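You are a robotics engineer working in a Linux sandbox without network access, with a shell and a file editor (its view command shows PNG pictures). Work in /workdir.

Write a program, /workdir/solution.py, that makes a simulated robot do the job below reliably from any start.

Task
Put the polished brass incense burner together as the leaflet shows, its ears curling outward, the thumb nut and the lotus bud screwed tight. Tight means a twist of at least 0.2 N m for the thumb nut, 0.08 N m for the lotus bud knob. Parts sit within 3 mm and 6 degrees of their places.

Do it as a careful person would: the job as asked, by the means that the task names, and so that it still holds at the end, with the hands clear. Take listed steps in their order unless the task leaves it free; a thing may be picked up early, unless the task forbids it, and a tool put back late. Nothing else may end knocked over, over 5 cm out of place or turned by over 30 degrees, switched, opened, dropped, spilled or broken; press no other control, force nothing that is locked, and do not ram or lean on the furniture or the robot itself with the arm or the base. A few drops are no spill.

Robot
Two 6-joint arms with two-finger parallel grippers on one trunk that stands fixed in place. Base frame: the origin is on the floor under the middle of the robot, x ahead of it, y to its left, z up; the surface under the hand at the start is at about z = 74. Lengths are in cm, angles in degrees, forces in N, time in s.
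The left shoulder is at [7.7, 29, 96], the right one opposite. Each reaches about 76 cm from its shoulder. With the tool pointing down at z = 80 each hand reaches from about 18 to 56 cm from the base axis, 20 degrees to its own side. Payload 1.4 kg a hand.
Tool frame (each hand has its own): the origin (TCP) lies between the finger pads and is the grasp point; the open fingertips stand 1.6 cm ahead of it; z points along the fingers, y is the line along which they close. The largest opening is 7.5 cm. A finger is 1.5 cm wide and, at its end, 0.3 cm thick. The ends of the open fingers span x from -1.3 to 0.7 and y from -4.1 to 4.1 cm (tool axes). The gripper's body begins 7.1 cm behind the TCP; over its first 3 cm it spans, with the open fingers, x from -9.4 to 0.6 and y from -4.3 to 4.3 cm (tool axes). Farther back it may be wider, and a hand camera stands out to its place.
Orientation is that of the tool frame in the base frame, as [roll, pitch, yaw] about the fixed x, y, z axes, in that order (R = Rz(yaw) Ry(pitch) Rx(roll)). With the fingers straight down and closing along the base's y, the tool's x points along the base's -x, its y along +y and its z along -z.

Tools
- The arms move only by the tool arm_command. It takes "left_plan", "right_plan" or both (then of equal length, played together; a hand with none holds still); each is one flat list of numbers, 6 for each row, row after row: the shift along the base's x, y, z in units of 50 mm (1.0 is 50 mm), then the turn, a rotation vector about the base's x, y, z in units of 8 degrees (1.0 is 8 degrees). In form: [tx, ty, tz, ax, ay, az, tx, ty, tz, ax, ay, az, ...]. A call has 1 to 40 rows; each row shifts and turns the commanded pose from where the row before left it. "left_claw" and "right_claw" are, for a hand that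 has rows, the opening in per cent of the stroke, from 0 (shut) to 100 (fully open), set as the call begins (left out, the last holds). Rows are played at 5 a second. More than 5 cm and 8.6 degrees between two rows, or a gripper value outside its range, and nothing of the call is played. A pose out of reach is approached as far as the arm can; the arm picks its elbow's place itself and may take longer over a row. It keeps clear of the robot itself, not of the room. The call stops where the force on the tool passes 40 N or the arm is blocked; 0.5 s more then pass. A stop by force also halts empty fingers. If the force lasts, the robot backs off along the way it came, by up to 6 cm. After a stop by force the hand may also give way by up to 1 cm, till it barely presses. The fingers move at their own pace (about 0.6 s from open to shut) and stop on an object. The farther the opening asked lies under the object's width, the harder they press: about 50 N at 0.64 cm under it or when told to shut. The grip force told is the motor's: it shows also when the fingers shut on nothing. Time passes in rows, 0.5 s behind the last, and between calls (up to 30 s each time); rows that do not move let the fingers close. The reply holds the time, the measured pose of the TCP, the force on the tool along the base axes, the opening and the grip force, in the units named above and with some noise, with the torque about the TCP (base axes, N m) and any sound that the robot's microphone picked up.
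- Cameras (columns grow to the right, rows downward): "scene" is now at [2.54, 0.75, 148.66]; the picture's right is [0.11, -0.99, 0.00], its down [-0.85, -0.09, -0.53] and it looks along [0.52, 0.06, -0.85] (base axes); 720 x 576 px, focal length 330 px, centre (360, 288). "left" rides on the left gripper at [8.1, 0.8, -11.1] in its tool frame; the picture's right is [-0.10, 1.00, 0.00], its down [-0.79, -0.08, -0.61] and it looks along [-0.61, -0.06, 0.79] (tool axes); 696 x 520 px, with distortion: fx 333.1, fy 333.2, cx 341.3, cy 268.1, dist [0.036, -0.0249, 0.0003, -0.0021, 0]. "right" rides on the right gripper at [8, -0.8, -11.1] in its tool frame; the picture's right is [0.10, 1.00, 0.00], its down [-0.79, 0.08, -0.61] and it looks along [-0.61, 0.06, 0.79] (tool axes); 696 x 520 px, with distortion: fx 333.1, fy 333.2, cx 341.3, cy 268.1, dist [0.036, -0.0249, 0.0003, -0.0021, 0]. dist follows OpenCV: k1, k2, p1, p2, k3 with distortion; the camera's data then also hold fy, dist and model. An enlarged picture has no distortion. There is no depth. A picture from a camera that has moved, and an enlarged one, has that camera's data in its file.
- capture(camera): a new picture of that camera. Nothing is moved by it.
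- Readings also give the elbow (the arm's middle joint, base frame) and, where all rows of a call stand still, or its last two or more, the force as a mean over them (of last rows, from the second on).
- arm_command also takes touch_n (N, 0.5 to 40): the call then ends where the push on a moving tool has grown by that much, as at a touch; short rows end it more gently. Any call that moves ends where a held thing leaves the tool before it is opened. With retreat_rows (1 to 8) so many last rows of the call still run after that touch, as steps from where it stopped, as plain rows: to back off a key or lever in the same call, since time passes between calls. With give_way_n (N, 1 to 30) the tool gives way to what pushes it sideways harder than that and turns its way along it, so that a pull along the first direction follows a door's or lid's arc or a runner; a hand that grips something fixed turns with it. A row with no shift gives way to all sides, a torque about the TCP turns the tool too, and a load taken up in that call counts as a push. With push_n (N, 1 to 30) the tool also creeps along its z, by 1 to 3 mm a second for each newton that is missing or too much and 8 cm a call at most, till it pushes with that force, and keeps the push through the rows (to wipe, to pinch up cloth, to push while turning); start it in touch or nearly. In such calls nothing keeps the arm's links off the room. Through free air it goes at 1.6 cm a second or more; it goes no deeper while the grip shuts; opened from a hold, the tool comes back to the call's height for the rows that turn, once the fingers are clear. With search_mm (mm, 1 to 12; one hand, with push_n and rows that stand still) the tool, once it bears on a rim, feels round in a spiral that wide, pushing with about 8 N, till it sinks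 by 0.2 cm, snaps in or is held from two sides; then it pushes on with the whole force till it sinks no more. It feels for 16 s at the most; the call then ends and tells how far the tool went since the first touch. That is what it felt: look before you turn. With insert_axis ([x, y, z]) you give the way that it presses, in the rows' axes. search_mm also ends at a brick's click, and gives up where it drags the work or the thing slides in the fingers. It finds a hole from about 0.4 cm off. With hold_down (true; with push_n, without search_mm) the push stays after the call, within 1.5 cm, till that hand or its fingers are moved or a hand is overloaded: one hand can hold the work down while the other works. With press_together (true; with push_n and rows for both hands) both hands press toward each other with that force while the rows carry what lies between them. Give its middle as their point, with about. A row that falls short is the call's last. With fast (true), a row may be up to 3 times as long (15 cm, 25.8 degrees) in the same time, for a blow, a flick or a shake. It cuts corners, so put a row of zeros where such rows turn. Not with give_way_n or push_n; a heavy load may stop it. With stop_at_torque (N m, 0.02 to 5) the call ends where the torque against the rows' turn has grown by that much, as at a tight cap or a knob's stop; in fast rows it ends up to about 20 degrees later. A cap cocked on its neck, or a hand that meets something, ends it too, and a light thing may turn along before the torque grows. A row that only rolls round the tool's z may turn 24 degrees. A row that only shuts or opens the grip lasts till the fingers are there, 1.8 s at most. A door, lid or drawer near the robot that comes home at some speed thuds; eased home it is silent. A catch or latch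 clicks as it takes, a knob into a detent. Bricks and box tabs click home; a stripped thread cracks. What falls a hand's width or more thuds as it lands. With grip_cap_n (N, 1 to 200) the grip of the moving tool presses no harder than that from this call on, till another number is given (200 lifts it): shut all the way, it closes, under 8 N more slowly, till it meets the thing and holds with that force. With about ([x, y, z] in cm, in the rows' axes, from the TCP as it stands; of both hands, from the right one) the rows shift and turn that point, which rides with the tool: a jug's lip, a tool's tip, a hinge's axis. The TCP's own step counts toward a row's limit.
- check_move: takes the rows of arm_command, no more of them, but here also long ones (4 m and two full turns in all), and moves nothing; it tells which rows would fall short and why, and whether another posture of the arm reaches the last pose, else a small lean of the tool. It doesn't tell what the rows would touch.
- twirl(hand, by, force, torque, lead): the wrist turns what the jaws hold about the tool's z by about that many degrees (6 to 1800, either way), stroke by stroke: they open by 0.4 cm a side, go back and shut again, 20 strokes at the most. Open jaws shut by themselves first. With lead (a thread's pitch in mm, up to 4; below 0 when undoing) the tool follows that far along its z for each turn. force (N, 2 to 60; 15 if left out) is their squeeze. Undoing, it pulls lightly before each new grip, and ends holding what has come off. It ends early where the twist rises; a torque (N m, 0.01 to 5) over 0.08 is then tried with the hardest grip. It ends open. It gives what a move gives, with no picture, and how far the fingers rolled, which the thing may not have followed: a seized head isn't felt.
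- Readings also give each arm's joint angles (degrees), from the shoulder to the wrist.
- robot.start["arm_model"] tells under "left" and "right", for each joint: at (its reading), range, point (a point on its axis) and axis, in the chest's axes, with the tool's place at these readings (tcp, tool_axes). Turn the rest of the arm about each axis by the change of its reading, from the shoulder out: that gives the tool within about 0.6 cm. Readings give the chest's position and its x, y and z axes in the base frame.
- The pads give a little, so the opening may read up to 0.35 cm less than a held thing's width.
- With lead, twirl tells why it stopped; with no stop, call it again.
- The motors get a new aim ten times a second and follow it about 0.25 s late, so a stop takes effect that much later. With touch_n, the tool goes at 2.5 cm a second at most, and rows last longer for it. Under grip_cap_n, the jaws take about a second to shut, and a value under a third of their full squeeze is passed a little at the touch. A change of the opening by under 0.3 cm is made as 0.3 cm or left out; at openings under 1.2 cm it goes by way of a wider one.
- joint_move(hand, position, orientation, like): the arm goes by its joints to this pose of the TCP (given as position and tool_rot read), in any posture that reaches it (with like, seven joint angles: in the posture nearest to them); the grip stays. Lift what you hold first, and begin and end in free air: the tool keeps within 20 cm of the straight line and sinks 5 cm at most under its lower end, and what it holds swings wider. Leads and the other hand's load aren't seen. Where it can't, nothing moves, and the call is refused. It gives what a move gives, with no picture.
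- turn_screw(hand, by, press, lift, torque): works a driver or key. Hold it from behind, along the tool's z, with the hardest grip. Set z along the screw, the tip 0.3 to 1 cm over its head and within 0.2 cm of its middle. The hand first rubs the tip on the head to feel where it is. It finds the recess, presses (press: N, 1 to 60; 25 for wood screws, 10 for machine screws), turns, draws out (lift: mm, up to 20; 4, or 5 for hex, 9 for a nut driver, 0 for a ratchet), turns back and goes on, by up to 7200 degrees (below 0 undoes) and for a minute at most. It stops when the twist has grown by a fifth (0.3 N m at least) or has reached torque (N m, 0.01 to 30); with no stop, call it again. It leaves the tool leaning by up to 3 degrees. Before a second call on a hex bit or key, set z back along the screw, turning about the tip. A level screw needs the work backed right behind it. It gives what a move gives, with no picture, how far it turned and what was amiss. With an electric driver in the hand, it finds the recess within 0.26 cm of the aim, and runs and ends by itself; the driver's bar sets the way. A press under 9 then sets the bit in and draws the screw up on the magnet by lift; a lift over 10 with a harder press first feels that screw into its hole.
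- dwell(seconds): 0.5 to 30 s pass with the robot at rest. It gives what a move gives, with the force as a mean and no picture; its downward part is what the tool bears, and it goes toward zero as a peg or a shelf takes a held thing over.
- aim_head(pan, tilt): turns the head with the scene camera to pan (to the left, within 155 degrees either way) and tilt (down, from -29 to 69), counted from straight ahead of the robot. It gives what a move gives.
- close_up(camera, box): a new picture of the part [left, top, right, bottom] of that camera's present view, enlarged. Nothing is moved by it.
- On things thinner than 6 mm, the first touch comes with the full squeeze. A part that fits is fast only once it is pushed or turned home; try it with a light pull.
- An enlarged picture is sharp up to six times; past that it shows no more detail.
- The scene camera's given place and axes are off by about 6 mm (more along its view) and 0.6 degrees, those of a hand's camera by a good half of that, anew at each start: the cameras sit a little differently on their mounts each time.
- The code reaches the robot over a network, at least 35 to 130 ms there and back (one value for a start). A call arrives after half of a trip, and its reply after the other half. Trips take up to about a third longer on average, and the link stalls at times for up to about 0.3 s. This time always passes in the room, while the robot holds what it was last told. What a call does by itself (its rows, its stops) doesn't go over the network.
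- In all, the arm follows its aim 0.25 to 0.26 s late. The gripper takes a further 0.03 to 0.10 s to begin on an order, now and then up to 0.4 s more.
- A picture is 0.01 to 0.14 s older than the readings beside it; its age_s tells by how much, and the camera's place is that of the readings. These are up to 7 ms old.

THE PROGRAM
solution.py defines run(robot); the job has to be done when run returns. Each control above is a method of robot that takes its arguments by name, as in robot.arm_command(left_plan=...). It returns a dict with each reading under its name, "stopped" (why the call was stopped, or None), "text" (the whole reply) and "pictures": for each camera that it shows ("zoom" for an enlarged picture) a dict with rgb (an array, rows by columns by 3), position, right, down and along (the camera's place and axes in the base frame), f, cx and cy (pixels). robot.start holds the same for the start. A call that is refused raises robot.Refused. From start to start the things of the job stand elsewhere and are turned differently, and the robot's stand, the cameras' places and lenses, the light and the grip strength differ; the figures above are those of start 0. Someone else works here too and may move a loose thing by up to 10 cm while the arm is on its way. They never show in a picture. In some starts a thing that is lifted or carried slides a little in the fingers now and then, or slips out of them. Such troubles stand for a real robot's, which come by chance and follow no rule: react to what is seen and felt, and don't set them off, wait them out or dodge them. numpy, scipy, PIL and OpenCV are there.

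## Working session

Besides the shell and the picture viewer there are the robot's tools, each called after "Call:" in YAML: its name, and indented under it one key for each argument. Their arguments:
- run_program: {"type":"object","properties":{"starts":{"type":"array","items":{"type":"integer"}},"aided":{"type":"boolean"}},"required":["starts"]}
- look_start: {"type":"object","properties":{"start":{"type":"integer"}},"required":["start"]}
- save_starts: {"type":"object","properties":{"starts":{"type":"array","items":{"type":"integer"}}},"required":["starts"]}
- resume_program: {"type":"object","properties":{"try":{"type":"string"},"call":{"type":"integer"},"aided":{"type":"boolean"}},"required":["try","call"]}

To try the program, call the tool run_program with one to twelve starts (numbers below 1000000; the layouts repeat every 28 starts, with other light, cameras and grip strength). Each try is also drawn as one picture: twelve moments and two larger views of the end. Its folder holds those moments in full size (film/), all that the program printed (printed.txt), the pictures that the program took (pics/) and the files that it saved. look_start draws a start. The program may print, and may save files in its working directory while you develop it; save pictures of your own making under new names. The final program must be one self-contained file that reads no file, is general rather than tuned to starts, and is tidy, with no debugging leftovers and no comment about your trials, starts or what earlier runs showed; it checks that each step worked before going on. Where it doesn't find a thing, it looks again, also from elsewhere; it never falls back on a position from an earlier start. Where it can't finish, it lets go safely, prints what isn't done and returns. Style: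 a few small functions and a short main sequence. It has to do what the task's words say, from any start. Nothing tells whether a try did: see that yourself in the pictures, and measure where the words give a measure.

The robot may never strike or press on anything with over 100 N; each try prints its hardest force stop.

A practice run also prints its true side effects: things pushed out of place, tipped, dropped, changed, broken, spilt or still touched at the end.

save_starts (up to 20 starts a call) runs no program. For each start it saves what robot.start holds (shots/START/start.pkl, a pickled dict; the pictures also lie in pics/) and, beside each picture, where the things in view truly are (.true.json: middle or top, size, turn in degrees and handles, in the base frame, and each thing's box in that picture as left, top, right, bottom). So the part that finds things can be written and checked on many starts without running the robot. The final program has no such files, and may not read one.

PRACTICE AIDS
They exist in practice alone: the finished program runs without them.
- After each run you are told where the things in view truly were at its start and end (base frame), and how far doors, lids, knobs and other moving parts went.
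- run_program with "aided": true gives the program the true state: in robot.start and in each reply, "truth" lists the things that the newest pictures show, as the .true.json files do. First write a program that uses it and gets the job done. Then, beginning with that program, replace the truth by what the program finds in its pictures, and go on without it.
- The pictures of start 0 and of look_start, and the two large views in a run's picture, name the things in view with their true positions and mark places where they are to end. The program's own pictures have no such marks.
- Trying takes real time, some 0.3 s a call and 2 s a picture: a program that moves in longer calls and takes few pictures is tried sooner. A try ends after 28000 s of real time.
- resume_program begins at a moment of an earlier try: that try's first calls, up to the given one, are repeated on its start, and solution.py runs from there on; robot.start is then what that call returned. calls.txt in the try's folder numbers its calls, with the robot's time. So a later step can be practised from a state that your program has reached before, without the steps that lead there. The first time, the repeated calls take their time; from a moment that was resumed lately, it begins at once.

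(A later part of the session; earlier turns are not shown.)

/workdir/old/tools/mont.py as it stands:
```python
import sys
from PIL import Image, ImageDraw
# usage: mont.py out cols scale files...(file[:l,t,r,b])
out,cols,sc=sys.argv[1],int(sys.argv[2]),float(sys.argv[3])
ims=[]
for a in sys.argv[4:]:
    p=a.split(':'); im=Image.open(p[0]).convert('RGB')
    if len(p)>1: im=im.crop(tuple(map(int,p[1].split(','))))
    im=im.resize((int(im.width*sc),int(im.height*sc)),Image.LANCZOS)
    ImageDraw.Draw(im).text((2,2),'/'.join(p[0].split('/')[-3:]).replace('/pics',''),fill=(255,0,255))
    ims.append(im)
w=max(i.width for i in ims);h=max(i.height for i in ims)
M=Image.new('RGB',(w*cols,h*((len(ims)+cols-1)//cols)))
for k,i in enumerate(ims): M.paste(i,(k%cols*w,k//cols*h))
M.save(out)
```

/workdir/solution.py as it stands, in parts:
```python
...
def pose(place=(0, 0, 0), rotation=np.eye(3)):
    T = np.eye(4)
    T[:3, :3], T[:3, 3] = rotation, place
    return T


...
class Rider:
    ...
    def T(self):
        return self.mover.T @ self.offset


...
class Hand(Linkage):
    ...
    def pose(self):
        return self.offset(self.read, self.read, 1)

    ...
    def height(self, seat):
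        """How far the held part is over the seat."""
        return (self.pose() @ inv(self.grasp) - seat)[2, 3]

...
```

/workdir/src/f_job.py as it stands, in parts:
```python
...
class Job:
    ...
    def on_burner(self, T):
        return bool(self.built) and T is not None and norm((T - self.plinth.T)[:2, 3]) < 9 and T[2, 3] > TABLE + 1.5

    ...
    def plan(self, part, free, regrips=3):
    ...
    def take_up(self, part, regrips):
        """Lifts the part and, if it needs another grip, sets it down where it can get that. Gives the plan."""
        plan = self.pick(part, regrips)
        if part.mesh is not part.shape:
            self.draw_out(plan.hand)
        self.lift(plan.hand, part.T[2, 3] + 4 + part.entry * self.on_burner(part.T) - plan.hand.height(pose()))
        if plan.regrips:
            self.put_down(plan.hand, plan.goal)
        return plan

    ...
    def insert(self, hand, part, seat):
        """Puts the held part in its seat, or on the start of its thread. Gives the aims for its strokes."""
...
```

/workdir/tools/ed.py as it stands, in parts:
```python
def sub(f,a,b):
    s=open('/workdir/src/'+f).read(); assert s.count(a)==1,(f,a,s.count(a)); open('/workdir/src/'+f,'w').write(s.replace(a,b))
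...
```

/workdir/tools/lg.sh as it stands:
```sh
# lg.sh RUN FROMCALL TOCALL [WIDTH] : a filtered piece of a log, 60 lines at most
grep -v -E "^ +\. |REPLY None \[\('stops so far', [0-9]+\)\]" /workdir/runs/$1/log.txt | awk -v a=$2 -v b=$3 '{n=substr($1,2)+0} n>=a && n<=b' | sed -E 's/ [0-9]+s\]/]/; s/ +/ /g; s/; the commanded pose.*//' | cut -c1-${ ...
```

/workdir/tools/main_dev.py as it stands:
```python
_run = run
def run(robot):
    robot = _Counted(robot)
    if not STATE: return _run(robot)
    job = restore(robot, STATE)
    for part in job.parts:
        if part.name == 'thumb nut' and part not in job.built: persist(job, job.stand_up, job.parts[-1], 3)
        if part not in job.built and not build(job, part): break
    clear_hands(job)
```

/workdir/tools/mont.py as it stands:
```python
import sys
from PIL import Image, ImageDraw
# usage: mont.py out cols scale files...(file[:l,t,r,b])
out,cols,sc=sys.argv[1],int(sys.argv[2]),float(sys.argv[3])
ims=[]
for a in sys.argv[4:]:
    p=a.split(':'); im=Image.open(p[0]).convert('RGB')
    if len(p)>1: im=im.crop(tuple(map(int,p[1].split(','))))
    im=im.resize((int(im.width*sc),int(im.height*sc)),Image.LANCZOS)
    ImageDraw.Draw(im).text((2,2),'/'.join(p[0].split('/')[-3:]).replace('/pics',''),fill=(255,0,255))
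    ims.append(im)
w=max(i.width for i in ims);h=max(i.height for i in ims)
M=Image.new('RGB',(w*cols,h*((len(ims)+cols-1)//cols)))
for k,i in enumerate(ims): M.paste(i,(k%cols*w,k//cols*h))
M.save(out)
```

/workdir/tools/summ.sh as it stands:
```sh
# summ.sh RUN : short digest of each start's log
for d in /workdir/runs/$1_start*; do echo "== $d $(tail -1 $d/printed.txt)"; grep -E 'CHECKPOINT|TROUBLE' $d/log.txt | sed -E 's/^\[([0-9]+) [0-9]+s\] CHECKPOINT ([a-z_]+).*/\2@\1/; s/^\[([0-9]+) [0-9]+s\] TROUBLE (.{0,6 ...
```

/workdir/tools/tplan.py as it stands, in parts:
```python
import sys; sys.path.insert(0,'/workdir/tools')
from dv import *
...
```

```bash
cd /workdir && export OMP_NUM_THREADS=1 && cat > /tmp/e.py <<'EOF'
import sys; sys.path.insert(0,'/workdir/tools')
from ed import *
sub('f_job.py','''part.T[2, 3] + 4 + part.entry * self.on_burner(part.T) - plan.hand.height(pose()))''','''4 + part.entry * self.on_burner(part.T) - plan.hand.height(part.T))''')
EOF
python3 /tmp/e.py; python3 tools/build.py dev tools/main_dev.py; python3 -m pyflakes solution.py 2>/dev/null | head; python3 tools/tplan.py 3,4,7 0,1,2 2>&1 | grep -v plans | cut -c1-170| head -20
```

```text
plan thumb nut 0.65 right 0 use 0 [ 13  50  66  64   0 -96] [ 52  13 105  62   0 -94] [28. -8. 82.] [0. 0. 1.]
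plan thumb nut 0.65 right 0 use 0 [ 18  52  64  65   0 -94] [ 52  13 105  62   0 -94] [28. -8. 82.] [0. 0. 1.]
plan thumb nut 0.73 right 2 use 0 [-15  42  89  46 -40 -86] [ -3  61  60  80  19 -40] [ 42. -39.  76.] [-0.7 -0.6 -0.4]
    4.5s
plan thumb nut 0.73 right 1 use 0 [-29  30 114  20 -37 -63] [  3  61  66  78  33 -49] [ 41. -40.  74.] [-0.1 -0.2  1. ]
    3.7s
plan thumb nut 0.65 right 0 use 0 [ -9  34  98  48   0 -99] [ 52  13 105  62   0 -94] [28. -8. 82.] [0. 0. 1.]
plan first ear 1.14 right 0 use 0 [ -7  67  40  58 -51   7] [  2  19 101  65 -50 -19] [ 31. -15.  83.] [0. 0. 1.]
plan first ear 0.9 left 0 use 0 [-27  59  68  -4  20 -54] [-72  -6 138   3 -41 -97] [25. -2. 83.] [0. 0. 1.]
plan first ear 0.9 left 0 use 0 [-30  61  64  -2  17 -55] [-72  -6 138   3 -41 -97] [25. -2. 83.] [0. 0. 1.]
plan lotus bud 0.92 right 1 use 0 [-4 47 83 10  0  0] [-32  61  62  71 -32  64] [ 46. -41.  74.] [0.  0.3 1. ]
plan lotus bud 1.2 right 0 use 0 [ -8  44  80  56   0 -88] [ 52   8  93  79   0 -94] [28. -8. 91.] [0. 0. 1.]
plan lotus bud 0.77 right 2 use 0 [ 26  51  69  64   3 -35] [ -2  26 117  37  -5  98] [ 36. -23.  75.] [-0.2 -1.   0. ]
plan lotus bud 0.77 right 1 use 0 [ -5  27 118  31 -40 -84] [ -6  50  87  73 -19  29] [ 31. -25.  74.] [-0.2  0.2  1. ]
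plan lotus bud 1.2 right 0 use 0 [  4  23 117  39   0  44] [ 52   8  93  79   0 -94] [28. -8. 91.] [0. 0. 1.]
plan lotus bud 0.77 right 2 use 0 [12 61 51 78 -1  9] [ -5  27 117  35 -10  96] [ 36. -23.  75.] [-0.2 -1.   0. ]
plan lotus bud 0.77 right 1 use 0 [ -5  27 118  31 -40 -84] [ -6  50  87  73 -19  29] [ 31. -25.  74.] [-0.2  0.2  1. ]
plan lotus bud 1.2 right 0 use 0 [  4  23 117  39   0  44] [ 52   8  93  79   0 -94] [28. -8. 91.] [0. 0. 1.]
```

Call:
run_program:
  starts: [88,93,85,91,59,56,61,66,68,71]

```text
start 88: the program ran to its end; ended at 1428 s after 502 calls; force stops 0; side effects: none; picture: runs/050_start88/film.png
truly, at the start (base frame, cm): brass plinth middle [51.9, 15.0, 79.0], turned -76.0 degrees; burner stem middle [41.4, 39.0, 76.8], turned -12.0 degrees; burner bowl middle [56.0, 37.3, 78.1], turned -91.0 degrees; burner ear middle [58.1, -5.4, 78.3], turned 86.0 degrees; burner ear middle [57.4, -15.2, 78.3], turned -94.0 degrees; pierced burner lid middle [45.5, -7.6, 77.6], turned -159.0 degrees; thumb nut middle [51.1, -18.2, 76.3], turned 178.0 degrees; lotus bud knob middle [42.4, -19.2, 76.1], turned -33.0 degrees; long red lacquer board middle [52.0, 37.4, 74.4], turned -91.0 degrees; square red lacquer board middle [51.6, -9.8, 75.3], turned -94.0 degrees; incense burner leaflet middle [75.5, 17.6, 87.3], turned -90.0 degrees
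truly, at the end (base frame, cm): brass plinth middle [28.1, -7.7, 79.0], turned -64.0 degrees; burner stem middle [28.1, -7.6, 78.2], turned -64.0 degrees; burner bowl middle [28.1, -7.7, 83.5], turned 116.0 degrees; burner ear middle [24.5, -0.4, 86.6], turned 116.0 degrees; burner ear middle [31.6, -15.1, 86.6], turned -64.0 degrees; pierced burner lid middle [28.1, -7.7, 88.9], turned 75.0 degrees; thumb nut middle [28.1, -7.7, 84.1], turned -9.0 degrees; lotus bud knob middle [28.1, -7.7, 92.9], turned 134.0 degrees; long red lacquer board middle [52.0, 37.4, 74.4], turned -91.0 degrees
The incense burner is put together.

start 93: the program ran to its end; ended at 1607 s after 549 calls; force stops 0; side effects: none; picture: runs/050_start93/film.png
truly, at the start (base frame, cm): brass plinth middle [53.6, 8.9, 79.0], turned -93.0 degrees; burner stem middle [41.7, 32.5, 76.8], turned -135.0 degrees; burner bowl middle [59.0, 26.7, 78.1], turned -87.0 degrees; burner ear middle [57.2, -10.1, 78.3], turned 90.0 degrees; burner ear middle [57.2, -19.9, 78.3], turned -90.0 degrees; pierced burner lid middle [42.2, -11.5, 77.6], turned -34.0 degrees; thumb nut middle [50.8, -21.1, 76.3], turned 180.0 degrees; lotus bud knob middle [53.4, -13.8, 76.1], turned -7.0 degrees; square red lacquer board middle [51.0, -15.0, 75.3], turned -90.0 degrees; long red lacquer board middle [52.0, 32.5, 74.4], turned -90.0 degrees
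truly, at the end (base frame, cm): brass plinth middle [28.2, -8.0, 79.0], turned -65.0 degrees; burner stem middle [28.3, -8.0, 78.2], turned 117.0 degrees; burner bowl middle [28.3, -8.0, 83.5], turned -66.0 degrees; burner ear middle [25.0, -0.5, 86.6], turned 114.0 degrees; burner ear middle [31.6, -15.5, 86.6], turned -66.0 degrees; pierced burner lid middle [28.3, -8.0, 88.9], turned -126.0 degrees; thumb nut middle [28.2, -8.0, 84.1], turned 12.0 degrees; lotus bud knob middle [28.3, -8.0, 92.9], turned -37.0 degrees; long red lacquer board middle [52.0, 32.5, 74.4], turned -90.0 degrees; square red lacquer board middle [50.8, -14.9, 75.3], turned -89.0 degrees
Trying again: the left arm was stopped in row 18 (left hand): the arm was blocked; the commanded pose is now the measured one.
The incense burner is put together.

start 85: the program ran to its end; ended at 1489 s after 521 calls; force stops 0; side effects: none; picture: runs/050_start85/film.png
truly, at the start (base frame, cm): brass plinth middle [53.5, 15.9, 79.0], turned -62.0 degrees; burner stem middle [37.9, 34.5, 76.8], turned 35.0 degrees; burner bowl middle [53.7, 47.5, 78.1], turned 81.0 degrees; burner ear middle [57.2, -5.1, 78.3], turned 90.0 degrees; burner ear middle [57.2, -14.9, 78.3], turned -90.0 degrees; pierced burner lid middle [45.1, -4.5, 77.6], turned 76.0 degrees; thumb nut middle [50.5, -17.5, 76.3], turned -90.0 degrees; lotus bud knob middle [42.0, -13.9, 76.1], turned -122.0 degrees; long red lacquer board middle [49.2, 38.0, 74.4], turned -93.0 degrees; square red lacquer board middle [51.0, -10.0, 75.3], turned -90.0 degrees
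truly, at the end (base frame, cm): brass plinth middle [29.2, -7.4, 79.0], turned -64.0 degrees; burner stem middle [29.2, -7.4, 78.2], turned -64.0 degrees; burner bowl middle [29.2, -7.5, 83.5], turned -65.0 degrees; burner ear middle [25.7, -0.1, 86.6], turned 115.0 degrees; burner ear middle [32.7, -14.9, 86.6], turned -65.0 degrees; pierced burner lid middle [29.3, -7.4, 88.9], turned 0.0 degrees; thumb nut middle [29.2, -7.4, 84.1], turned -60.0 degrees; lotus bud knob middle [29.3, -7.4, 92.9], turned -97.0 degrees; long red lacquer board middle [49.2, 38.0, 74.4], turned -93.0 degrees
The incense burner is put together.

start 91: the program ran to its end; ended at 1744 s after 599 calls; force stops 0; side effects: none; picture: runs/050_start91/film.png
truly, at the start (base frame, cm): brass plinth middle [51.9, 15.0, 79.0], turned -78.0 degrees; burner stem middle [43.4, 41.5, 76.8], turned 32.0 degrees; burner bowl middle [64.3, 44.4, 77.8], turned -167.0 degrees; burner ear middle [59.4, -6.0, 78.3], turned 89.0 degrees; burner ear middle [59.3, -15.8, 78.3], turned -91.0 degrees; pierced burner lid middle [49.2, -6.8, 77.6], turned -91.0 degrees; thumb nut middle [54.0, -17.6, 76.3], turned -47.0 degrees; lotus bud knob middle [47.9, -16.2, 76.1], turned -125.0 degrees; long red lacquer board middle [51.7, 37.8, 74.4], turned -88.0 degrees
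truly, at the end (base frame, cm): brass plinth middle [28.1, -9.6, 79.0], turned -64.0 degrees; burner stem middle [28.1, -9.5, 78.2], turned -64.0 degrees; burner bowl middle [28.0, -9.6, 83.5], turned 115.0 degrees; burner ear middle [24.6, -2.2, 86.6], turned 115.0 degrees; burner ear middle [31.6, -17.0, 86.6], turned -65.0 degrees; pierced burner lid middle [28.2, -9.6, 88.9], turned -157.0 degrees; thumb nut middle [28.1, -9.6, 84.1], turned -55.0 degrees; lotus bud knob middle [28.2, -9.6, 92.9], turned -100.0 degrees; long red lacquer board middle [51.7, 37.8, 74.4], turned -88.0 degrees
Trying again: the bowl doesn't stay over its place.
The incense burner is put together.

start 59: the program ran to its end; ended at 1419 s after 503 calls; force stops 0; side effects: none; picture: runs/050_start59/film.png
truly, at the start (base frame, cm): brass plinth middle [50.9, 17.2, 79.0], turned -81.0 degrees; burner stem middle [45.6, 47.6, 76.8], turned 18.0 degrees; burner bowl middle [57.5, 41.8, 78.1], turned -88.0 degrees; burner ear middle [57.2, -0.1, 78.3], turned 90.0 degrees; burner ear middle [57.2, -9.9, 78.3], turned -90.0 degrees; pierced burner lid middle [47.0, -1.0, 77.6], turned -90.0 degrees; thumb nut middle [50.1, -14.4, 76.3], turned 37.0 degrees; lotus bud knob middle [42.4, -10.4, 76.1], turned 44.0 degrees; square red lacquer board middle [51.0, -5.0, 75.3], turned -90.0 degrees; long red lacquer board middle [53.5, 41.6, 74.4], turned -88.0 degrees
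truly, at the end (base frame, cm): brass plinth middle [26.4, -7.9, 79.0], turned -64.0 degrees; burner stem middle [26.4, -7.9, 78.2], turned -65.0 degrees; burner bowl middle [26.4, -8.0, 83.5], turned 115.0 degrees; burner ear middle [23.0, -0.5, 86.6], turned 115.0 degrees; burner ear middle [29.8, -15.4, 86.6], turned -65.0 degrees; pierced burner lid middle [26.4, -8.0, 88.9], turned -93.0 degrees; thumb nut middle [26.4, -7.9, 84.1], turned -168.0 degrees; lotus bud knob middle [26.4, -8.0, 92.9], turned -51.0 degrees; long red lacquer board middle [53.5, 41.6, 74.4], turned -88.0 degrees
Trying again: the thumb nut is not where it was.
The incense burner is put together.

start 56: the program ran to its end; ended at 1401 s after 485 calls; force stops 0; side effects: none; picture: runs/050_start56/film.png
truly, at the start (base frame, cm): brass plinth middle [52.0, 9.6, 79.0], turned -109.0 degrees; burner stem middle [35.3, 36.2, 76.4], turned -44.0 degrees; burner bowl middle [54.5, 43.6, 78.1], turned -156.0 degrees; burner ear middle [57.2, -10.1, 78.3], turned 90.0 degrees; burner ear middle [57.2, -19.9, 78.3], turned -90.0 degrees; pierced burner lid middle [42.3, -10.9, 77.6], turned -60.0 degrees; thumb nut middle [50.5, -22.5, 76.3], turned -90.0 degrees; lotus bud knob middle [59.1, -32.1, 75.4], turned 91.0 degrees; long red lacquer board middle [49.3, 33.6, 74.4], turned -86.0 degrees; square red lacquer board middle [51.0, -15.0, 75.3], turned -90.0 degrees
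truly, at the end (base frame, cm): brass plinth middle [27.1, -9.5, 79.0], turned -60.0 degrees; burner stem middle [27.1, -9.5, 78.2], turned -61.0 degrees; burner bowl middle [27.2, -9.5, 83.5], turned 118.0 degrees; burner ear middle [23.3, -2.3, 86.6], turned 118.0 degrees; burner ear middle [31.1, -16.7, 86.6], turned -62.0 degrees; pierced burner lid middle [27.2, -9.4, 88.9], turned 154.0 degrees; thumb nut middle [27.1, -9.5, 84.1], turned 82.0 degrees; lotus bud knob middle [27.2, -9.4, 92.9], turned 123.0 degrees; long red lacquer board middle [49.3, 33.6, 74.4], turned -86.0 degrees; square red lacquer board middle [51.0, -14.9, 75.3], turned -90.0 degrees
The incense burner is put together.

start 61: the program ran to its end; ended at 1545 s after 523 calls; force stops 0; side effects: none; picture: runs/050_start61/film.png
truly, at the start (base frame, cm): brass plinth middle [52.0, 7.9, 79.0], turned -77.0 degrees; burner stem middle [36.8, 36.2, 76.0], turned 172.0 degrees; burner bowl middle [56.2, 30.2, 78.1], turned -93.0 degrees; burner ear middle [57.3, -10.7, 78.3], turned 87.0 degrees; burner ear middle [56.8, -20.6, 78.3], turned -93.0 degrees; pierced burner lid middle [42.6, -9.1, 77.6], turned -126.0 degrees; thumb nut middle [52.9, -20.1, 76.3], turned 123.0 degrees; lotus bud knob middle [45.0, -20.5, 76.1], turned 33.0 degrees; long red lacquer board middle [52.2, 30.5, 74.4], turned -93.0 degrees
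truly, at the end (base frame, cm): brass plinth middle [28.0, -8.9, 79.0], turned -65.0 degrees; burner stem middle [28.0, -8.9, 78.2], turned 115.0 degrees; burner bowl middle [28.0, -8.9, 83.5], turned -67.0 degrees; burner ear middle [24.8, -1.3, 86.6], turned 113.0 degrees; burner ear middle [31.2, -16.4, 86.6], turned -67.0 degrees; pierced burner lid middle [28.0, -8.8, 88.9], turned -162.0 degrees; thumb nut middle [28.0, -8.9, 84.1], turned -104.0 degrees; lotus bud knob middle [28.0, -8.8, 92.9], turned 112.0 degrees; long red lacquer board middle [52.2, 30.5, 74.4], turned -93.0 degrees
Trying again: the right arm was stopped in row 8 (right hand): the held thing left the tool; the commanded pose is now the measured one.
The incense burner is put together.

start 66: the program ran to its end; ended at 1535 s after 545 calls; force stops 0; side effects: none; picture: runs/050_start66/film.png
truly, at the start (base frame, cm): brass plinth middle [53.6, 13.4, 79.0], turned -94.0 degrees; burner stem middle [41.0, 37.1, 76.8], turned 158.0 degrees; burner bowl middle [56.5, 36.3, 78.1], turned -96.0 degrees; burner ear middle [57.2, -5.1, 78.3], turned 90.0 degrees; burner ear middle [57.2, -14.9, 78.3], turned -90.0 degrees; pierced burner lid middle [40.3, -5.7, 77.6], turned 174.0 degrees; thumb nut middle [52.4, -20.0, 76.3], turned -96.0 degrees; lotus bud knob middle [44.9, -20.4, 76.1], turned 176.0 degrees; long red lacquer board middle [49.9, 37.3, 74.4], turned -90.0 degrees
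truly, at the end (base frame, cm): brass plinth middle [27.6, -9.3, 79.0], turned -64.0 degrees; burner stem middle [27.6, -9.2, 78.2], turned 115.0 degrees; burner bowl middle [27.6, -9.3, 83.5], turned 117.0 degrees; burner ear middle [23.9, -2.1, 86.6], turned 117.0 degrees; burner ear middle [31.3, -16.6, 86.6], turned -63.0 degrees; pierced burner lid middle [27.6, -9.3, 88.9], turned -171.0 degrees; thumb nut middle [27.6, -9.3, 84.1], turned 89.0 degrees; lotus bud knob middle [27.6, -9.3, 92.9], turned -69.0 degrees; long red lacquer board middle [49.9, 37.3, 74.4], turned -90.0 degrees
Trying again: the left arm was stopped in row 35 (left hand): the arm was blocked; the commanded pose is now the measured one.
Trying again: the left arm was stopped in row 11 (left hand): the held thing left the tool; the commanded pose is now the measured one.
Trying again: the right arm was stopped in row 10 (right hand): the held thing left the tool; the commanded pose is now the measured one.
The incense burner is put together.

start 68: the program ran to its end; ended at 2100 s after 717 calls; force stops 1, the hardest at 43 N; side effects: none; picture: runs/050_start68/film.png
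truly, at the start (base frame, cm): brass plinth middle [51.3, 17.4, 79.0], turned -89.0 degrees; burner stem middle [38.6, 38.7, 76.5], turned -109.0 degrees; burner bowl middle [55.4, 40.8, 78.1], turned -85.0 degrees; burner ear middle [57.3, -4.7, 78.3], turned 88.0 degrees; burner ear middle [57.0, -14.5, 78.3], turned -92.0 degrees; pierced burner lid middle [48.6, -4.1, 77.6], turned -109.0 degrees; thumb nut middle [49.8, -13.6, 76.3], turned -163.0 degrees; lotus bud knob middle [42.0, -16.5, 76.1], turned -1.0 degrees; long red lacquer board middle [52.0, 37.5, 74.4], turned -90.0 degrees; square red lacquer board middle [51.0, -9.4, 75.3], turned -92.0 degrees
truly, at the end (base frame, cm): brass plinth middle [27.5, -7.4, 79.0], turned -63.0 degrees; burner stem middle [27.6, -7.4, 78.2], turned 116.0 degrees; burner bowl middle [27.5, -7.4, 83.5], turned -65.0 degrees; burner ear middle [24.1, 0.0, 86.6], turned 115.0 degrees; burner ear middle [31.0, -14.8, 86.6], turned -65.0 degrees; pierced burner lid middle [27.6, -7.4, 88.9], turned 175.0 degrees; thumb nut middle [27.5, -7.4, 84.1], turned -63.0 degrees; lotus bud knob middle [27.6, -7.4, 92.9], turned 37.0 degrees; long red lacquer board middle [52.0, 37.5, 74.4], turned -90.0 degrees
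Trying again: the right arm is held up on its way.
Trying again: the right arm was stopped in row 1 (right hand): the force on the tool passed its limit at 43 N (the readings are from after the stop); the commanded pose is now the measured one.
Trying again: the right arm is held up on its way.
Trying again: the right arm is held up on its way.
Trying again: the thumb nut doesn't stay over its place.
Trying again: the right arm is held up on its way.
Trying again: the right arm is held up on its way.
Trying again: the right arm is held up on its way.
The incense burner is put together.

start 71: the program ran to its end; ended at 1634 s after 568 calls; force stops 0; side effects: none; picture: runs/050_start71/film.png
truly, at the start (base frame, cm): brass plinth middle [52.3, 21.4, 79.0], turned -79.0 degrees; burner stem middle [39.5, 44.9, 76.8], turned -84.0 degrees; burner bowl middle [54.4, 42.9, 78.1], turned -86.0 degrees; burner ear middle [57.2, -0.1, 78.3], turned 90.0 degrees; burner ear middle [57.2, -9.9, 78.3], turned -90.0 degrees; pierced burner lid middle [47.9, 0.6, 77.6], turned 12.0 degrees; thumb nut middle [50.5, -12.5, 76.3], turned -90.0 degrees; lotus bud knob middle [43.1, -9.9, 76.1], turned 157.0 degrees; long red lacquer board middle [50.4, 42.6, 74.4], turned -86.0 degrees; square red lacquer board middle [51.0, -5.0, 75.3], turned -90.0 degrees
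truly, at the end (base frame, cm): brass plinth middle [28.5, -7.5, 79.0], turned -64.0 degrees; burner stem middle [28.5, -7.5, 78.2], turned 117.0 degrees; burner bowl middle [28.5, -7.5, 83.5], turned -64.0 degrees; burner ear middle [24.9, -0.1, 86.6], turned 116.0 degrees; burner ear middle [32.1, -14.8, 86.6], turned -64.0 degrees; pierced burner lid middle [28.5, -7.5, 88.9], turned 14.0 degrees; thumb nut middle [28.5, -7.5, 84.1], turned 82.0 degrees; lotus bud knob middle [28.5, -7.5, 92.9], turned -154.0 degrees; long red lacquer board middle [50.4, 42.6, 74.4], turned -86.0 degrees
Trying again: the right arm is held up on its way.
Trying again: the left arm was stopped in row 7 (left hand): the held thing left the tool; the commanded pose is now the measured one.
The incense burner is put together.
```

```bash
cd /workdir && cp -r src src_v11 && sh tools/summ.sh 050 | cut -c1-700; grep -h "draw" runs/050*/log.txt | sed -E 's/ [0-9]+s\]/]/; s/ +/ /g' | awk '{printf "%s ", $0; if (NR%2==0) print ""}'
```

```text
== /workdir/runs/050_start56 The incense burner is put together.
survey@9 plinth@33 stem@70 bowl@102 thumb_nut@255 first_ear@291 second_ear@322 lid@349 lotus_bud@481 
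== /workdir/runs/050_start59 The incense burner is put together.
survey@9 plinth@32 stem@71 bowl@102 <<122 the thumb nut is not where it was>> thumb_nut@277 first_ear@308 second_ear@339 lid@366 lotus_bud@499 
== /workdir/runs/050_start61 The incense burner is put together.
survey@9 plinth@32 stem@70 bowl@100 thumb_nut@275 first_ear@306 second_ear@337 <<347 the right arm was stopped in row 8 (right hand): the held th>> lid@384 lotus_bud@519 
== /workdir/runs/050_start66 The incense burner is put together.
survey@9 <<20 the left arm was stopped in row 35 (left hand): the arm was >> plinth@53 stem@90 <<103 the left arm was stopped in row 11 (left hand): the held thi>> bowl@144 <<172 the right arm was stopped in row 10 (right hand): the held t>> thumb_nut@317 first_ear@348 second_ear@382 lid@409 lotus_bud@541 
== /workdir/runs/050_start68 The incense burner is put together.
survey@9 <<40 the right arm is held up on its way>> <<43 the right arm was stopped in row 1 (right hand): the force o>> <<49 the right arm is held up on its way>> <<55 the right arm is held up on its way>> plinth@90 stem@129 bowl@162 <<311 the thumb nut doesn't stay over its place>> <<323 the right arm is held up on its way>> <<327 the right arm is held up on its way>> <<331 the right arm is held up on its way>> thumb_nut@471 first_ear@510 second_ear@543 lid@573 lotus_bud@713 
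== /workdir/runs/050_start71 The incense burner is put together.
survey@9 <<38 the right arm is held up on its way>> plinth@72 <<81 the left arm was stopped in row 7 (left hand): the held thin>> stem@127 bowl@163 thumb_nut@330 first_ear@371 second_ear@404 lid@432 lotus_bud@564 
== /workdir/runs/050_start85 The incense burner is put together.
survey@9 plinth@32 stem@66 bowl@98 thumb_nut@281 first_ear@314 second_ear@351 lid@378 lotus_bud@517 
== /workdir/runs/050_start88 The incense burner is put together.
survey@10 plinth@33 stem@69 bowl@98 thumb_nut@268 first_ear@300 second_ear@334 lid@363 lotus_bud@498 
== /workdir/runs/050_start91 The incense burner is put together.
survey@9 plinth@32 stem@66 <<145 the bowl doesn't stay over its place>> bowl@195 thumb_nut@364 first_ear@398 second_ear@433 lid@462 lotus_bud@595 
== /workdir/runs/050_start93 The incense burner is put together.
survey@10 <<22 the left arm was stopped in row 18 (left hand): the arm was >> plinth@55 stem@90 bowl@121 thumb_nut@296 first_ear@327 second_ear@384 lid@413 lotus_bud@545 
[270] draw [-0.05 0.07 2.49 0.04 0.29 0.23] [301] draw [-0.13 0.07 2.21 0.29 0.22 -0.08] 
[287] draw [-0.08 0.03 2.25 0.36 0.2 -0.07] [318] draw [-0.05 -0.01 2.25 -0.12 0.33 -0.12] 
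[285] draw [-0.16 0.05 2.35 0.12 0.59 0.11] [316] draw [-0.02 0.09 1.92 0.15 0.32 0.08] 
[327] draw [-0.06 -0.04 2.37 0.16 0.44 0.04] [358] draw [ 0.07 -0.14 2.64 -0.07 0.15 -0.22] 
[485] draw [ 0.38 -0.18 2.47 -0.11 -1.8 -0.13] [520] draw [0.04 0.1 2.42 0.04 0.07 0.08] 
[340] draw [-0.14 0.04 2.07 0.43 0.35 -0.08] [382] draw [-0.09 0.03 2.54 -0.17 0.03 0. ] 
[291] draw [-0.1 0.07 2.11 0.18 0.58 -0.03] [324] draw [-0.06 -0.02 2.27 -0.07 0.21 -0.01] 
[278] draw [-0.49 -0.18 0.89 -1.18 2.05 -0.43] [280] draw [-0.04 -0.01 2.44 0. 0.44 -0.22] 
[310] draw [-0.03 0.07 2.3 0.39 0.4 0.05] [374] draw [-0.65 0.57 0.51 1.43 2.85 0.71] 
[376] draw [-0.15 0.28 1.91 0.49 0.63 0.12] [408] draw [-0.06 -0.07 2.08 0.04 0.5 -0.09] 
[306] draw [-0. 0.1 2.43 0.07 0.16 0.02] [337] draw [-0.45 0.47 0.57 1.44 2.25 0.61] 
[339] draw [-0.18 0.07 1.87 0.37 0.7 -0.21] 
```

```bash
cd /workdir && sh tools/lg.sh 050_start68 98 260 200
```

```text
[98] lift 4.11 [-0. 0.13 -0.1 0.49 0.15 0.02]
[103] observe [0.84 0.84] [0.87 0.82] jump [ 2.77 1.63 -0.99 1.97 -1.01 -6.44] slid [-0.11 0.01 0.42 -0.12 1.3 1.78]
[107] observe [0.91 0.84] [0.87 0.88] jump [ 0.06 0.49 -0.14 -0.93 0.52 -0.04] slid [-0. -0.02 0.01 0.39 0.04 0.25]
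[107] miss [ 0.01 -0.48 0.17] [ 0.56 -0.83 0.23]
[111] observe [0.9 0.85] [0.87 0.87] jump [ 0.01 -0.03 -0. 0.22 -0.18 0.21] slid [-0. 0. 0.01 -0.09 0.02 0.1 ]
[111] miss [-0.18 0.05 0.1 ] [-0.12 0.48 0.02]
[115] sink 6.97 [-0.03 0.04 6.94 0.02 -0.06 -0.03] 4.08
[116] sink 5.74 [-0. 0.03 5.85 -0.07 -0. -0.12] 4.08
[117] sink 4.65 [ 0.01 -0.13 4.87 -0.31 -0.21 -0.08] 4.08
[118] sink 3.67 [ 0.05 -0.12 3.79 -0.45 -0.24 -0.06] 4.08
[119] sink 2.59 [-0.04 -0.19 2.86 -0.44 -0.25 -0.06] 4.08
[120] sink 1.66 [ 0.04 -0.2 1.94 -0.44 -0.24 -0.06] 4.08
[121] sink 0.74 [ 0.01 -0.23 0.82 -0.47 -0.11 0.04] 4.08
[122] sink -0.38 [ 0.06 -0.21 -0. -0.43 -0.26 0.14] 4.08
[124] observe [0.81 0.76] [0.76 0.8 ] jump [-0.03 0.2 0.01 -0.24 -0.05 -0.25] slid [ 0.01 0.01 0. -0.08 0.14 -0.59]
[124] seated [ 0.05 -0.03 0. -0.56 -0.39 0.49] 
[129] observe [0.85 0.79] [0.79 0.84] jump [ 0.02 -0.12 0.03 0.05 -0.34 0.04] slid 
[129] confirm [ 0.05 -0.01 -0.04 0.4 -0.17 0.59] 
[129] CHECKPOINT stem call 129
[129] plan bowl 1.2 left 0 use 0 [ 6 44 63 66 9 76] [-68 39 60 67 -4 -19] [28. -8. 80.] [0. 0. 1.]
[133] look bowl 0.91 jump [ 0.97 -3.12 0.8 -0.17 -1.13 -0.35] part [56.15 39.65 78.56] [-0.01 -0. 1. ] -0.009 
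[133] plan bowl 1.2 left 0 use 0 [10 45 63 66 8 79] [-64 39 62 66 -4 -15] [28. -8. 80.] [0. 0. 1.]
[136] look bowl 0.88 jump [-0.01 -0.24 0.12 -0.04 -0.17 0.47] part [56.15 39.65 78.56] [-0.01 -0. 1. ] -0.009 
[136] plan bowl 1.2 left 0 use 0 [10 45 63 66 8 80] [-63 39 61 66 -4 -15] [28. -8. 80.] [0. 0. 1.]
[138] look bowl 0.86 jump [ 0.01 0.1 0.04 0.04 -0.05 -0.08] part [56.15 39.65 78.56] [-0.01 -0. 1. ] -0.01 
[140] grip bowl 0.36 59.8 [-0.12 -0.06 0.01 -0.18 0.32 -0.07]
[141] lift 0.36 [-0.11 0.77 0.79 1.59 0.69 -0.27]
[146] observe [0.87 0.8 ] [0.82 0.83] jump [ 2.75 1.63 -1.19 1.83 1.02 -0.35] slid [ 0. 0.13 0.05 -0.96 -0.01 -0.23]
[149] observe [0.83 0.79] [0.84 0.81] jump [ 0.07 0.09 -0.23 -0.01 -0.37 0.47] slid [ 0.03 -0.02 -0.02 0.03 0.19 -0.13]
[149] miss [-0.15 -0.09 0.23] [-0.03 0.19 -0.72]
[152] sink 3.11 [ 0.02 -0.12 3.24 -0.14 -0.14 -0.1 ] 0.36
[153] sink 2.04 [ 0.01 -0.27 2.22 -0.41 -0.13 -0.04] 0.36
[154] sink 1.02 [ 0.07 -0.18 0.96 -0.07 -0.07 -0.1 ] 0.36
[155] sink -0.24 [ 0.08 -0.22 -0.12 -0.21 -0.21 -0. ] 0.36
[157] observe [0.82 0.71] [0.76 0.78] jump [0.07 0.15 0.09 0.12 0.32 0.37] slid [ 0.04 0.02 -0.02 -0.24 0.34 -0.11]
[157] seated [ 0.07 0.01 -0.03 0.32 0.18 0.51] 
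[162] observe [0.81 0.73] [0.81 0.72] jump [ 0.22 -0.16 -0.08 0.53 0.11 -0.06] slid 
[162] confirm [ 0.05 0.02 -0.2 0.9 0.77 0.14] 
[162] CHECKPOINT bowl call 162
[162] plan lotus bud 0.77 right 2 use 0 [17 42 82 54 1 20] [ 12 36 94 47 1 -28] [ 43. -24. 75.] [-0.8 -0.6 0. ]
[166] look lotus bud 0.82 jump [-0.29 -1.55 0.22 0. 0. -0. ] part [ 43. -17.48 75.79] [-1. 0.04 0.03] 0.001 
[166] plan lotus bud 0.77 right 2 use 0 [19 44 79 55 1 21] [ 14 38 93 48 1 -26] [ 43. -24. 75.] [-0.8 -0.6 0. ]
[169] look lotus bud 0.86 jump [-0.03 -0.15 0.02 -0. 0. -0. ] part [ 43. -17.49 75.84] [-1. 0.03 0.05] 0.009 
[169] plan lotus bud 0.77 right 2 use 0 [20 44 79 55 2 21] [ 15 38 92 48 1 -26] [ 43. -24. 75.] [-0.8 -0.6 0. ]
[171] look lotus bud 0.83 jump [ 0.06 -0.03 -0.05 -0. -0. 0. ] part [ 43.01 -17.5 75.91] [-1. 0.03 0.09] 0.009 
[174] grip lotus bud 2.6 60.4 [ 0.08 0.04 -0.17 0.04 -0.16 -0.01]
[175] lift 2.6 [ 0.03 0.11 -0.15 0. 0.02 0.04]
[177] sink 1.59 [ 0.1 0. 1.92 0.17 -0.42 -0.15] 2.6
[178] sink 0.72 [ 0.04 -0.03 0.86 0.05 -0.26 -0.04] 2.6
[179] sink -0.34 [ 0.14 0.04 -0.14 0.04 -0.26 -0.24] 2.6
[180] sink -1.34 [ 0.35 -0. -0.47 0.08 -0.62 -0.25] 2.6
[184] look lotus bud 0.87 jump [-0.53 -0. 0.61 -0. -0. 0. ] part [ 41.35 -25. 75.34] [-0.77 -0.64 -0.01] 0.002 
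[184] plan lotus bud 0.77 right 1 use 0 [ 4 23 129 -8 -21 -30] [ 17 48 89 74 14 -19] [ 31. -30. 74.] [-0.2 -0.2 1. ]
[187] look lotus bud 0.74 jump [0.45 0.56 0.13 0. 0. 0. ] part [ 41.87 -24.98 75.36] [-0.78 -0.62 0.02] -0.021 
[187] plan lotus bud 0.76 right 1 use 0 [ 3 23 130 -8 -22 -30] [ 16 48 90 73 15 -20] [ 31. -30. 74.] [-0.2 -0.2 1. ]
[189] look lotus bud 0.71 jump [-0.15 -0.06 0.09 0. 0. -0. ] part [ 41.87 -24.98 75.36] [-0.79 -0.62 0.01] -0.019 
[191] grip lotus bud 2.52 59.6 [ 0.02 0.06 -0.03 0.1 0.32 -0.05]
[192] lift 2.52 [ 0.19 0. -0.27 0.32 -0.14 0.01]
[194] sink 2.46 [ 0.01 0.08 2.48 -0.02 0.06 -0.05] 2.52
[195] sink 1.28 [ 0.05 -0.02 1.36 0.12 -0.1 -0.06] 2.52
```

```bash
cd /workdir && sh tools/lg.sh 050_start68 9 92 210; echo; sh tools/lg.sh 050_start68 205 350 190 | grep -v sink
```

```text
[9] calibrate right [ 0.41 0.01 -0.6 ]
[9] CHECKPOINT survey call 9
[9] plan plinth 1.2 left 0 use 0 [-18 56 49 73 10 72] [-60 47 66 58 1 4] [28. -8. 74.] [0. 0. 1.]
[12] look plinth 0.79 jump [ 0.95 -0.06 -0.51 -0.02 3.86 0.13] part [52.32 16.58 79.02] [-0. -0. 1.] -0.0 
[12] plan plinth 1.2 left 0 use 0 [-18 49 60 64 8 71] [-61 41 75 51 -1 4] [28. -8. 74.] [0. 0. 1.]
[14] look plinth 0.74 jump [ 0.01 0.07 -0.08 0.19 0.25 -0.16] part [52.32 16.57 79.02] [-0. -0. 1.] -0.0 
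[16] grip plinth 0.7 60.2 [-0.02 -0.09 0.08 -0.11 -0.23 0.12]
[19] drag [ 0.46 -0.3 0.45 -1.05 -3.18 -0.76] [-1.31 0.71 0. ]
[22] drag [ 0.42 -0.12 0.73 0.91 -0.9 0.14] [-0.76 -0.7 0. ]
[32] survey 58 [('plinth', [30.0, -7.0, 79.0, 1.0]), ('stem', [40.0, 38.0, 77.0, 0.98]), ('bowl', [56.0, 40.0, 79.0, 1.0]), ('thumb ', [51.0, -15.0, 76.0, 1.0]), ('first ', [58.0, -15.0, 78.0, 1.0]), ('second',
[32] plan plinth 1.2 right 0 use 0 [42 37 84 63 -1 16] [41 33 91 60 -1 15] [28. -8. 74.] [0. 0. 1.]
[35] look plinth 0.84 jump [ 0.99 -1.23 -0.17 -1.02 0.84 -1.37] part [29.57 -6.64 79.02] [-0. -0. 1.] -0.0 
[35] plan plinth 1.2 right 0 use 0 [44 41 79 68 -3 16] [43 37 87 65 -3 15] [28. -8. 74.] [0. 0. 1.]
[39] look plinth 0.78 jump [ 0.24 -0.33 0.36 -0.03 -0.27 -0.43] part [29.57 -6.63 79.02] [0. 0. 1.] 0.0 
[40] held up [ 1.08 6.03 2.66 -7.02 -2.72 1.02] [45.82 43.83 81.78 65.45 -5.81 17.71] [9.8, -5.3, 35.8] [29.56 -6.03 84.86]
[40] TROUBLE the right arm is held up on its way
[43] REPLY stopped in row 1 (right hand): the force on the tool passed its limit at 43 N (the readings are from after the stop)
[43] TROUBLE the right arm was stopped in row 1 (right hand): the force on the tool passed its limit at 43 N (the readings are from after the stop)
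[49] held up [-1.24 -0.38 -7.81 6.01 4.15 -2.05] [-63.83 13.37 72.66 95.43 -2.99 2.42] [0.0, -0.2, 0.7] [ 19.43 -54.06 98.43]
[49] TROUBLE the right arm is held up on its way
[55] held up [-1.67 -1.46 -6.46 5.72 4.4 -2.37] [-28.79 5.09 91.06 85.3 -2.99 -0.54] [-1.9, 1.9, -1.2] [ 27.67 -40.2 94.54]
[55] TROUBLE the right arm is held up on its way
[63] survey 58 [('plinth', [30.0, -7.0, 79.0, 1.0]), ('stem', [40.0, 38.0, 77.0, 0.98]), ('bowl', [56.0, 40.0, 79.0, 1.0]), ('thumb ', [51.0, -15.0, 76.0, 1.0]), ('first ', [58.0, -15.0, 78.0, 1.0]), ('second',
[63] plan plinth 1.2 right 0 use 0 [46 32 92 55 0 18] [45 29 98 52 0 17] [28. -8. 74.] [0. 0. 1.]
[66] look plinth 0.83 jump [-0.26 -0.1 -0.31 -0.28 0.32 0.17] part [29.6 -6.66 79.02] [0. 0. 1.] 0.0 
[66] plan plinth 1.2 right 0 use 0 [45 32 91 55 0 18] [45 28 98 53 0 17] [28. -8. 74.] [0. 0. 1.]
[69] look plinth 0.83 jump [-0.05 0.25 -0.09 0.22 0.27 0.58] part [29.6 -6.67 79.02] [ 0. -0. 1.] 0.0 
[69] plan plinth 1.2 right 0 use 0 [44 36 86 62 -2 17] [44 32 92 59 -1 17] [28. -8. 74.] [0. 0. 1.]
[72] look plinth 0.85 jump [ 0.07 -0.05 0.11 0.09 -0.43 -0.2 ] part [29.6 -6.67 79.02] [ 0. -0. 1.] 0.0 
[74] grip plinth 1.17 60.2 [ 0.14 0.02 0.02 -0.05 -0.38 -0.02]
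[77] drag [ 0.44 0.2 0.3 1.37 -3.61 -0.39] [-1.72 -0.3 0. ]
[80] drag [ 0.18 -0.06 0.4 3.58 -2.71 0.04] [-1.01 -1.86 0. ]
[90] survey 60 [('plinth', [28.0, -8.0, 79.0, 1.0]), ('stem', [40.0, 38.0, 77.0, 0.98]), ('bowl', [56.0, 40.0, 79.0, 1.0]), ('thumb ', [51.0, -15.0, 76.0, 1.0]), ('first ', [58.0, -15.0, 78.0, 1.0]), ('second',
[90] CHECKPOINT plinth call 90
[90] plan stem 1.2 left 0 use 0 [ 13 19 113 28 2 4] [-64 42 72 59 3 59] [28. -8. 76.] [0. 0. 1.]

[206] look thumb nut 0.88 jump [-0.13 -0.08 -0.03 -0. -0. -0. ] part [ 50.88 -14.6 75.94] [ 0.02 -0.01 1. ] 0.015 
[210] grip thumb nut 2.63 59.9 [ 0.29 0.15 -0.12 -0.05 -0.35 0.04]
[211] lift 2.6 [ 0.03 0. 0. -0.02 -0.11 -0.06]
[216] observe [0.86 0.79] [0.81 0.84] jump [-0.79 -0.75 0.11 -0.1 -1.3 -0.2 ] slid [ 0.08 0.02 0.1 -0.95 -0.89 0.05]
[219] observe [0.83 0.75] [0.69 0.84] jump [ 0.47 0.39 0.15 -0.1 -0.18 1.42] slid [-0.04 -0.03 0.08 0.95 0.28 0.38]
[222] observe [0.82 0.72] [0.73 0.8 ] jump [-0.2 -0.09 0.03 -0.23 -0.16 -0.5 ] slid [-0.04 0.02 -0.03 -0.34 -1.28 0.84]
[225] observe [0.82 0.76] [0.74 0.81] jump [-0.13 -0.41 -0.13 0.26 0.45 0.25] slid [ 0.12 0.02 -0.01 -0.75 2.08 0.5 ]
[230] observe [0.81 0.76] [0.72 0.8 ] jump [-0. 0.03 0.01 0.08 0.13 0.25] slid [-0.03 -0.02 0.03 0.5 -0.57 0.5 ]
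[230] miss [0.17 0.06 0.57] [ 0.14 -1. 0.24]
[235] observe [0.83 0.76] [0.76 0.79] jump [ 0.07 -0.08 0.01 0.01 -0.09 -0.23] slid [ 0. 0.01 -0. -0.36 -0.01 0.12]
[235] miss [0.1 0.34 0.65] [ 1.42 -0.63 0.48]
[240] observe [0.83 0.77] [0.74 0.81] jump [ 0. -0.02 0. -0.03 0.02 0.07] slid [0.01 0. 0. 0.03 0.18 0.5 ]
[240] miss [0.19 0.24 0.64] [ 1.07 -0.45 0.42]
[245] observe [0.81 0.76] [0.75 0.79] jump [-0.02 0.03 0.01 -0.05 0.02 -0. ] slid [ 0. -0.01 -0.01 0.25 0.05 -0.05]
[245] miss [0.12 0.19 0.59] [ 0.79 -0.33 0.18]
[245] AGAIN the thumb nut doesn't stay over its place
[246] lift 2.6 [-0.41 0. -0.96 2.17 -1.09 -0.75]
[249] observe [0.84 0.78] [0.77 0.84] jump [-0.03 0.03 0.01 -0.08 -0.01 -0.01] slid [-0.04 -0.03 -0.01 0.49 -0.8 0.45]
[252] observe [0.8 0.75] [0.7 0.84] jump [ 0.48 0.34 0.11 0.04 -0.14 0.43] slid [ 0.01 -0. 0.01 0.33 0.5 0.52]
[255] observe [0.82 0.74] [0.79 0.8 ] jump [-0.15 -0.07 0.04 -0.16 -0.55 -0.68] slid [-0.07 0.02 -0.02 -0.27 -1.54 -0.34]
[258] observe [0.82 0.74] [0.73 0.8 ] jump [-0.22 -0.44 -0.15 0.09 0.59 0.42] slid [ 0.09 0.03 -0.01 -1.05 1.41 0.45]
[263] observe [0.85 0.75] [0.76 0.81] jump [ 0.05 -0.01 0.03 0.13 0.03 -0.01] slid [-0. -0.02 0.02 0.66 0.1 0.61]
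[263] miss [0.15 0.22 0.45] [ 0.18 -0.08 0.51]
[268] observe [0.82 0.77] [0.75 0.8 ] jump [-0.06 0.01 0.02 -0.14 0.06 0.18] slid [ 0.01 -0.01 0.01 0.17 0.21 1. ]
[268] miss [0.09 0.16 0.37] [ 0.91 -0.12 0.94]
[273] observe [0.79 0.75] [0.72 0.79] jump [ 0.03 0. 0.01 0.01 -0.08 -0.1 ] slid [ 0.02 0.01 -0.01 -0.28 0.22 -0.06]
[273] miss [0.07 0.13 0.47] [ 1.1 -0.48 0.1 ]
[278] observe [0.82 0.78] [0.79 0.8 ] jump [ 0.03 -0.02 0.01 0.01 0.05 0.02] slid [-0.01 0.01 0.01 -0.02 -0.05 0.82]
[278] miss [0.11 0.15 0.38] [ 0.49 -0.63 0.7 ]
[278] AGAIN the thumb nut doesn't stay over its place
[279] lift 2.6 [-0.19 0. -1.21 2.12 -0.97 -0.16]
[282] observe [0.83 0.77] [0.78 0.83] jump [-0.06 0.05 -0.03 -0.15 0.01 -0.04] slid [-0.05 -0.03 0. 0.7 -0.78 0.44]
[285] observe [0.83 0.74] [0.7 0.84] jump [ 0.54 0.28 0.12 0.09 -0.18 0.27] slid [ 0.01 0. -0.01 0.01 0.35 -0.87]
[288] observe [0.83 0.72] [0.72 0.8 ] jump [-0.29 -0.06 0.06 -0.2 -0.49 -0.55] slid [-0.03 -0. -0.01 0.15 -0.71 0.44]
[291] observe [0.82 0.75] [0.73 0.81] jump [-0.12 -0.35 -0.14 0.3 0.48 0.36] slid [ 0.04 0.03 0. -0.85 0.69 0.28]
[296] observe [0.82 0.76] [0.74 0.8 ] jump [ 0.07 -0.05 0.03 -0.12 0.14 0.05] slid [ 0.02 -0.01 0. 0.15 0.32 0.84]
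[296] miss [0.11 0.19 0.4 ] [ 0.79 -0.15 0.83]
[301] observe [0.81 0.76] [0.75 0.79] jump [-0.14 0.01 0.01 -0.13 -0.06 0.12] slid [ 0.01 -0.01 -0.02 0.21 0.05 0.17]
[301] miss [0.15 0.09 0.48] [ 0.52 -0.43 0.09]
[306] observe [0.81 0.77] [0.79 0.79] jump [ 0.07 -0. 0. 0.14 0.02 0.02] slid [-0. 0. 0. -0.11 -0.03 -0.05]
[306] miss [0.08 0.2 0.47] [ 0.6 -0.48 -0.08]
[311] observe [0.79 0.76] [0.74 0.78] jump [ 0.02 -0.04 0.01 0.06 0.09 -0.05] slid [-0.02 -0. 0.02 0.02 -0.17 0.57]
[311] miss [0.1 0.15 0.41] [ 0.49 -0.62 0.33]
[311] AGAIN the thumb nut doesn't stay over its place
[311] TROUBLE the thumb nut doesn't stay over its place
[312] lift 2.6 [-0.33 0. -1.61 2.18 -1.03 -0.33]
[322] look thumb nut 0.85 jump [-0.63 -0.22 0.07 0. -0. -0. ] part [36.74 5.85 75.47] [ 0.01 -0. 1. ] 0.008 
[323] held up [ 0.71 4.06 -6.6 5.74 1.12 1.37] [-31.23 1.05 88. 86.99 1.05 -1.13] [0.9, 0.1, 1.5] [ 26.99 -42.75 97.39]
[323] TROUBLE the right arm is held up on its way
[327] held up [ 1.42 4.99 -7.77 5.82 1.23 2. ] [-66.2 9.7 68.93 97.41 1.05 1.9 ] [0.1, 1.2, -1.4] [ 17.06 -55.48 101.65]
[327] TROUBLE the right arm is held up on its way
[331] held up [ 0.89 4.1 -6.67 5.47 1.33 1.56] [-31.23 1.05 88. 86.99 1.05 -1.13] [-1.5, 1.9, -0.3] [ 26.85 -42.7 97.39]
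[331] TROUBLE the right arm is held up on its way
[339] burner [-0.25 -0.02 -0.11 0.44 0.16 -2.59]
[339] survey 53 [('thumb ', [37.0, 6.0, 76.0, 1.0]), ('first ', [58.0, -15.0, 78.0, 1.0]), ('second', [58.0, -6.0, 78.0, 1.0]), ('lid', [49.0, -5.0, 78.0, 1.0]), ('lotus ', [31.0, -29.0, 76.
[339] plan thumb nut 0.69 left 0 use 0 [-38 43 76 57 -1 5] [-54 37 68 72 -1 -91] [28. -8. 82.] [ 0. -0. 1.]
```

```bash
cd /workdir && sh tools/lg.sh 050_start71 20 60 170; ls runs/050_start68/d00[4-7]*.jpg runs/050_start71/d00[4-7]*.jpg; python3 tools/mont.py v/m.jpg 2 0.8 runs/050_start68/d00[56]*.jpg runs/050_start71/d00[56]*.jpg
```

```text
[20] drag [ 5.71 -1.04 3.66 -5.07 -19.49 -1.8 ] [-3. 2.6 0. ]
[24] drag [ 0.47 1.73 3.53 8.76 -2.08 -0.31] [-1.73 -3. 0. ]
[34] survey 54 [('plinth', [30.0, -6.0, 80.0, 1.0]), ('stem', [39.0, 45.0, 77.0, 1.0]), ('bowl', [54.0, 43.0, 79.0, 1.0]), ('thumb ', [51.0, -13.0, 76.0, 1.0]), ('first '
[34] plan plinth 1.2 right 0 use 0 [43 34 89 57 0 18] [42 29 97 54 0 16] [28. -8. 74.] [0. 0. 1.]
[37] look plinth 0.83 jump [ 0.23 -1.35 0.01 -3.21 1.93 -1.03] part [29.54 -5.95 79.02] [0. 0. 1.] 0.0 
[37] plan plinth 1.2 right 0 use 0 [44 36 85 60 -3 17] [43 32 93 56 -2 15] [28. -8. 74.] [0. 0. 1.]
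[38] held up [ 0.83 2.97 2.11 -6.39 -1.09 1.03] [43.94 34.42 82.4 64.55 -2.6 17.34] [0.7, -3.0, 15.8] [29.59 -5.67 85.54]
[38] TROUBLE the right arm is held up on its way
[49] survey 54 [('plinth', [30.0, -6.0, 79.0, 1.0]), ('stem', [39.0, 45.0, 77.0, 1.0]), ('bowl', [54.0, 43.0, 79.0, 1.0]), ('thumb ', [51.0, -13.0, 76.0, 1.0]), ('first '
[49] plan plinth 1.2 right 0 use 0 [44 36 85 60 -3 18] [43 32 93 56 -2 15] [28. -8. 74.] [0. 0. 1.]
[52] look plinth 0.86 jump [ 0.08 -0. -0.11 0.06 -0.11 -0.6 ] part [29.64 -6.01 79.02] [-0. -0. 1.] -0.0 
[52] plan plinth 1.2 right 0 use 0 [43 41 79 67 -4 17] [42 36 87 63 -4 14] [28. -8. 74.] [0. 0. 1.]
[54] look plinth 0.86 jump [ 0.11 -0.02 0.13 -0.05 -0.14 0.01] part [29.63 -6.01 79.02] [-0. -0. 1.] -0.0 
[56] grip plinth 1.19 50.8 [-0.02 -0.01 -0.05 0.07 0.16 -0.05]
[59] drag [ 0.54 0.24 0.23 1.66 -4.06 -0.74] [-1.86 -0.47 0. ]
runs/050_start68/d004_survey.jpg
runs/050_start68/d005_look_plinth.jpg
runs/050_start68/d006_look_plinth.jpg
runs/050_start68/d007_survey.jpg
runs/050_start71/d004_survey.jpg
runs/050_start71/d005_look_plinth.jpg
runs/050_start71/d006_survey.jpg
runs/050_start71/d007_look_plinth.jpg
```

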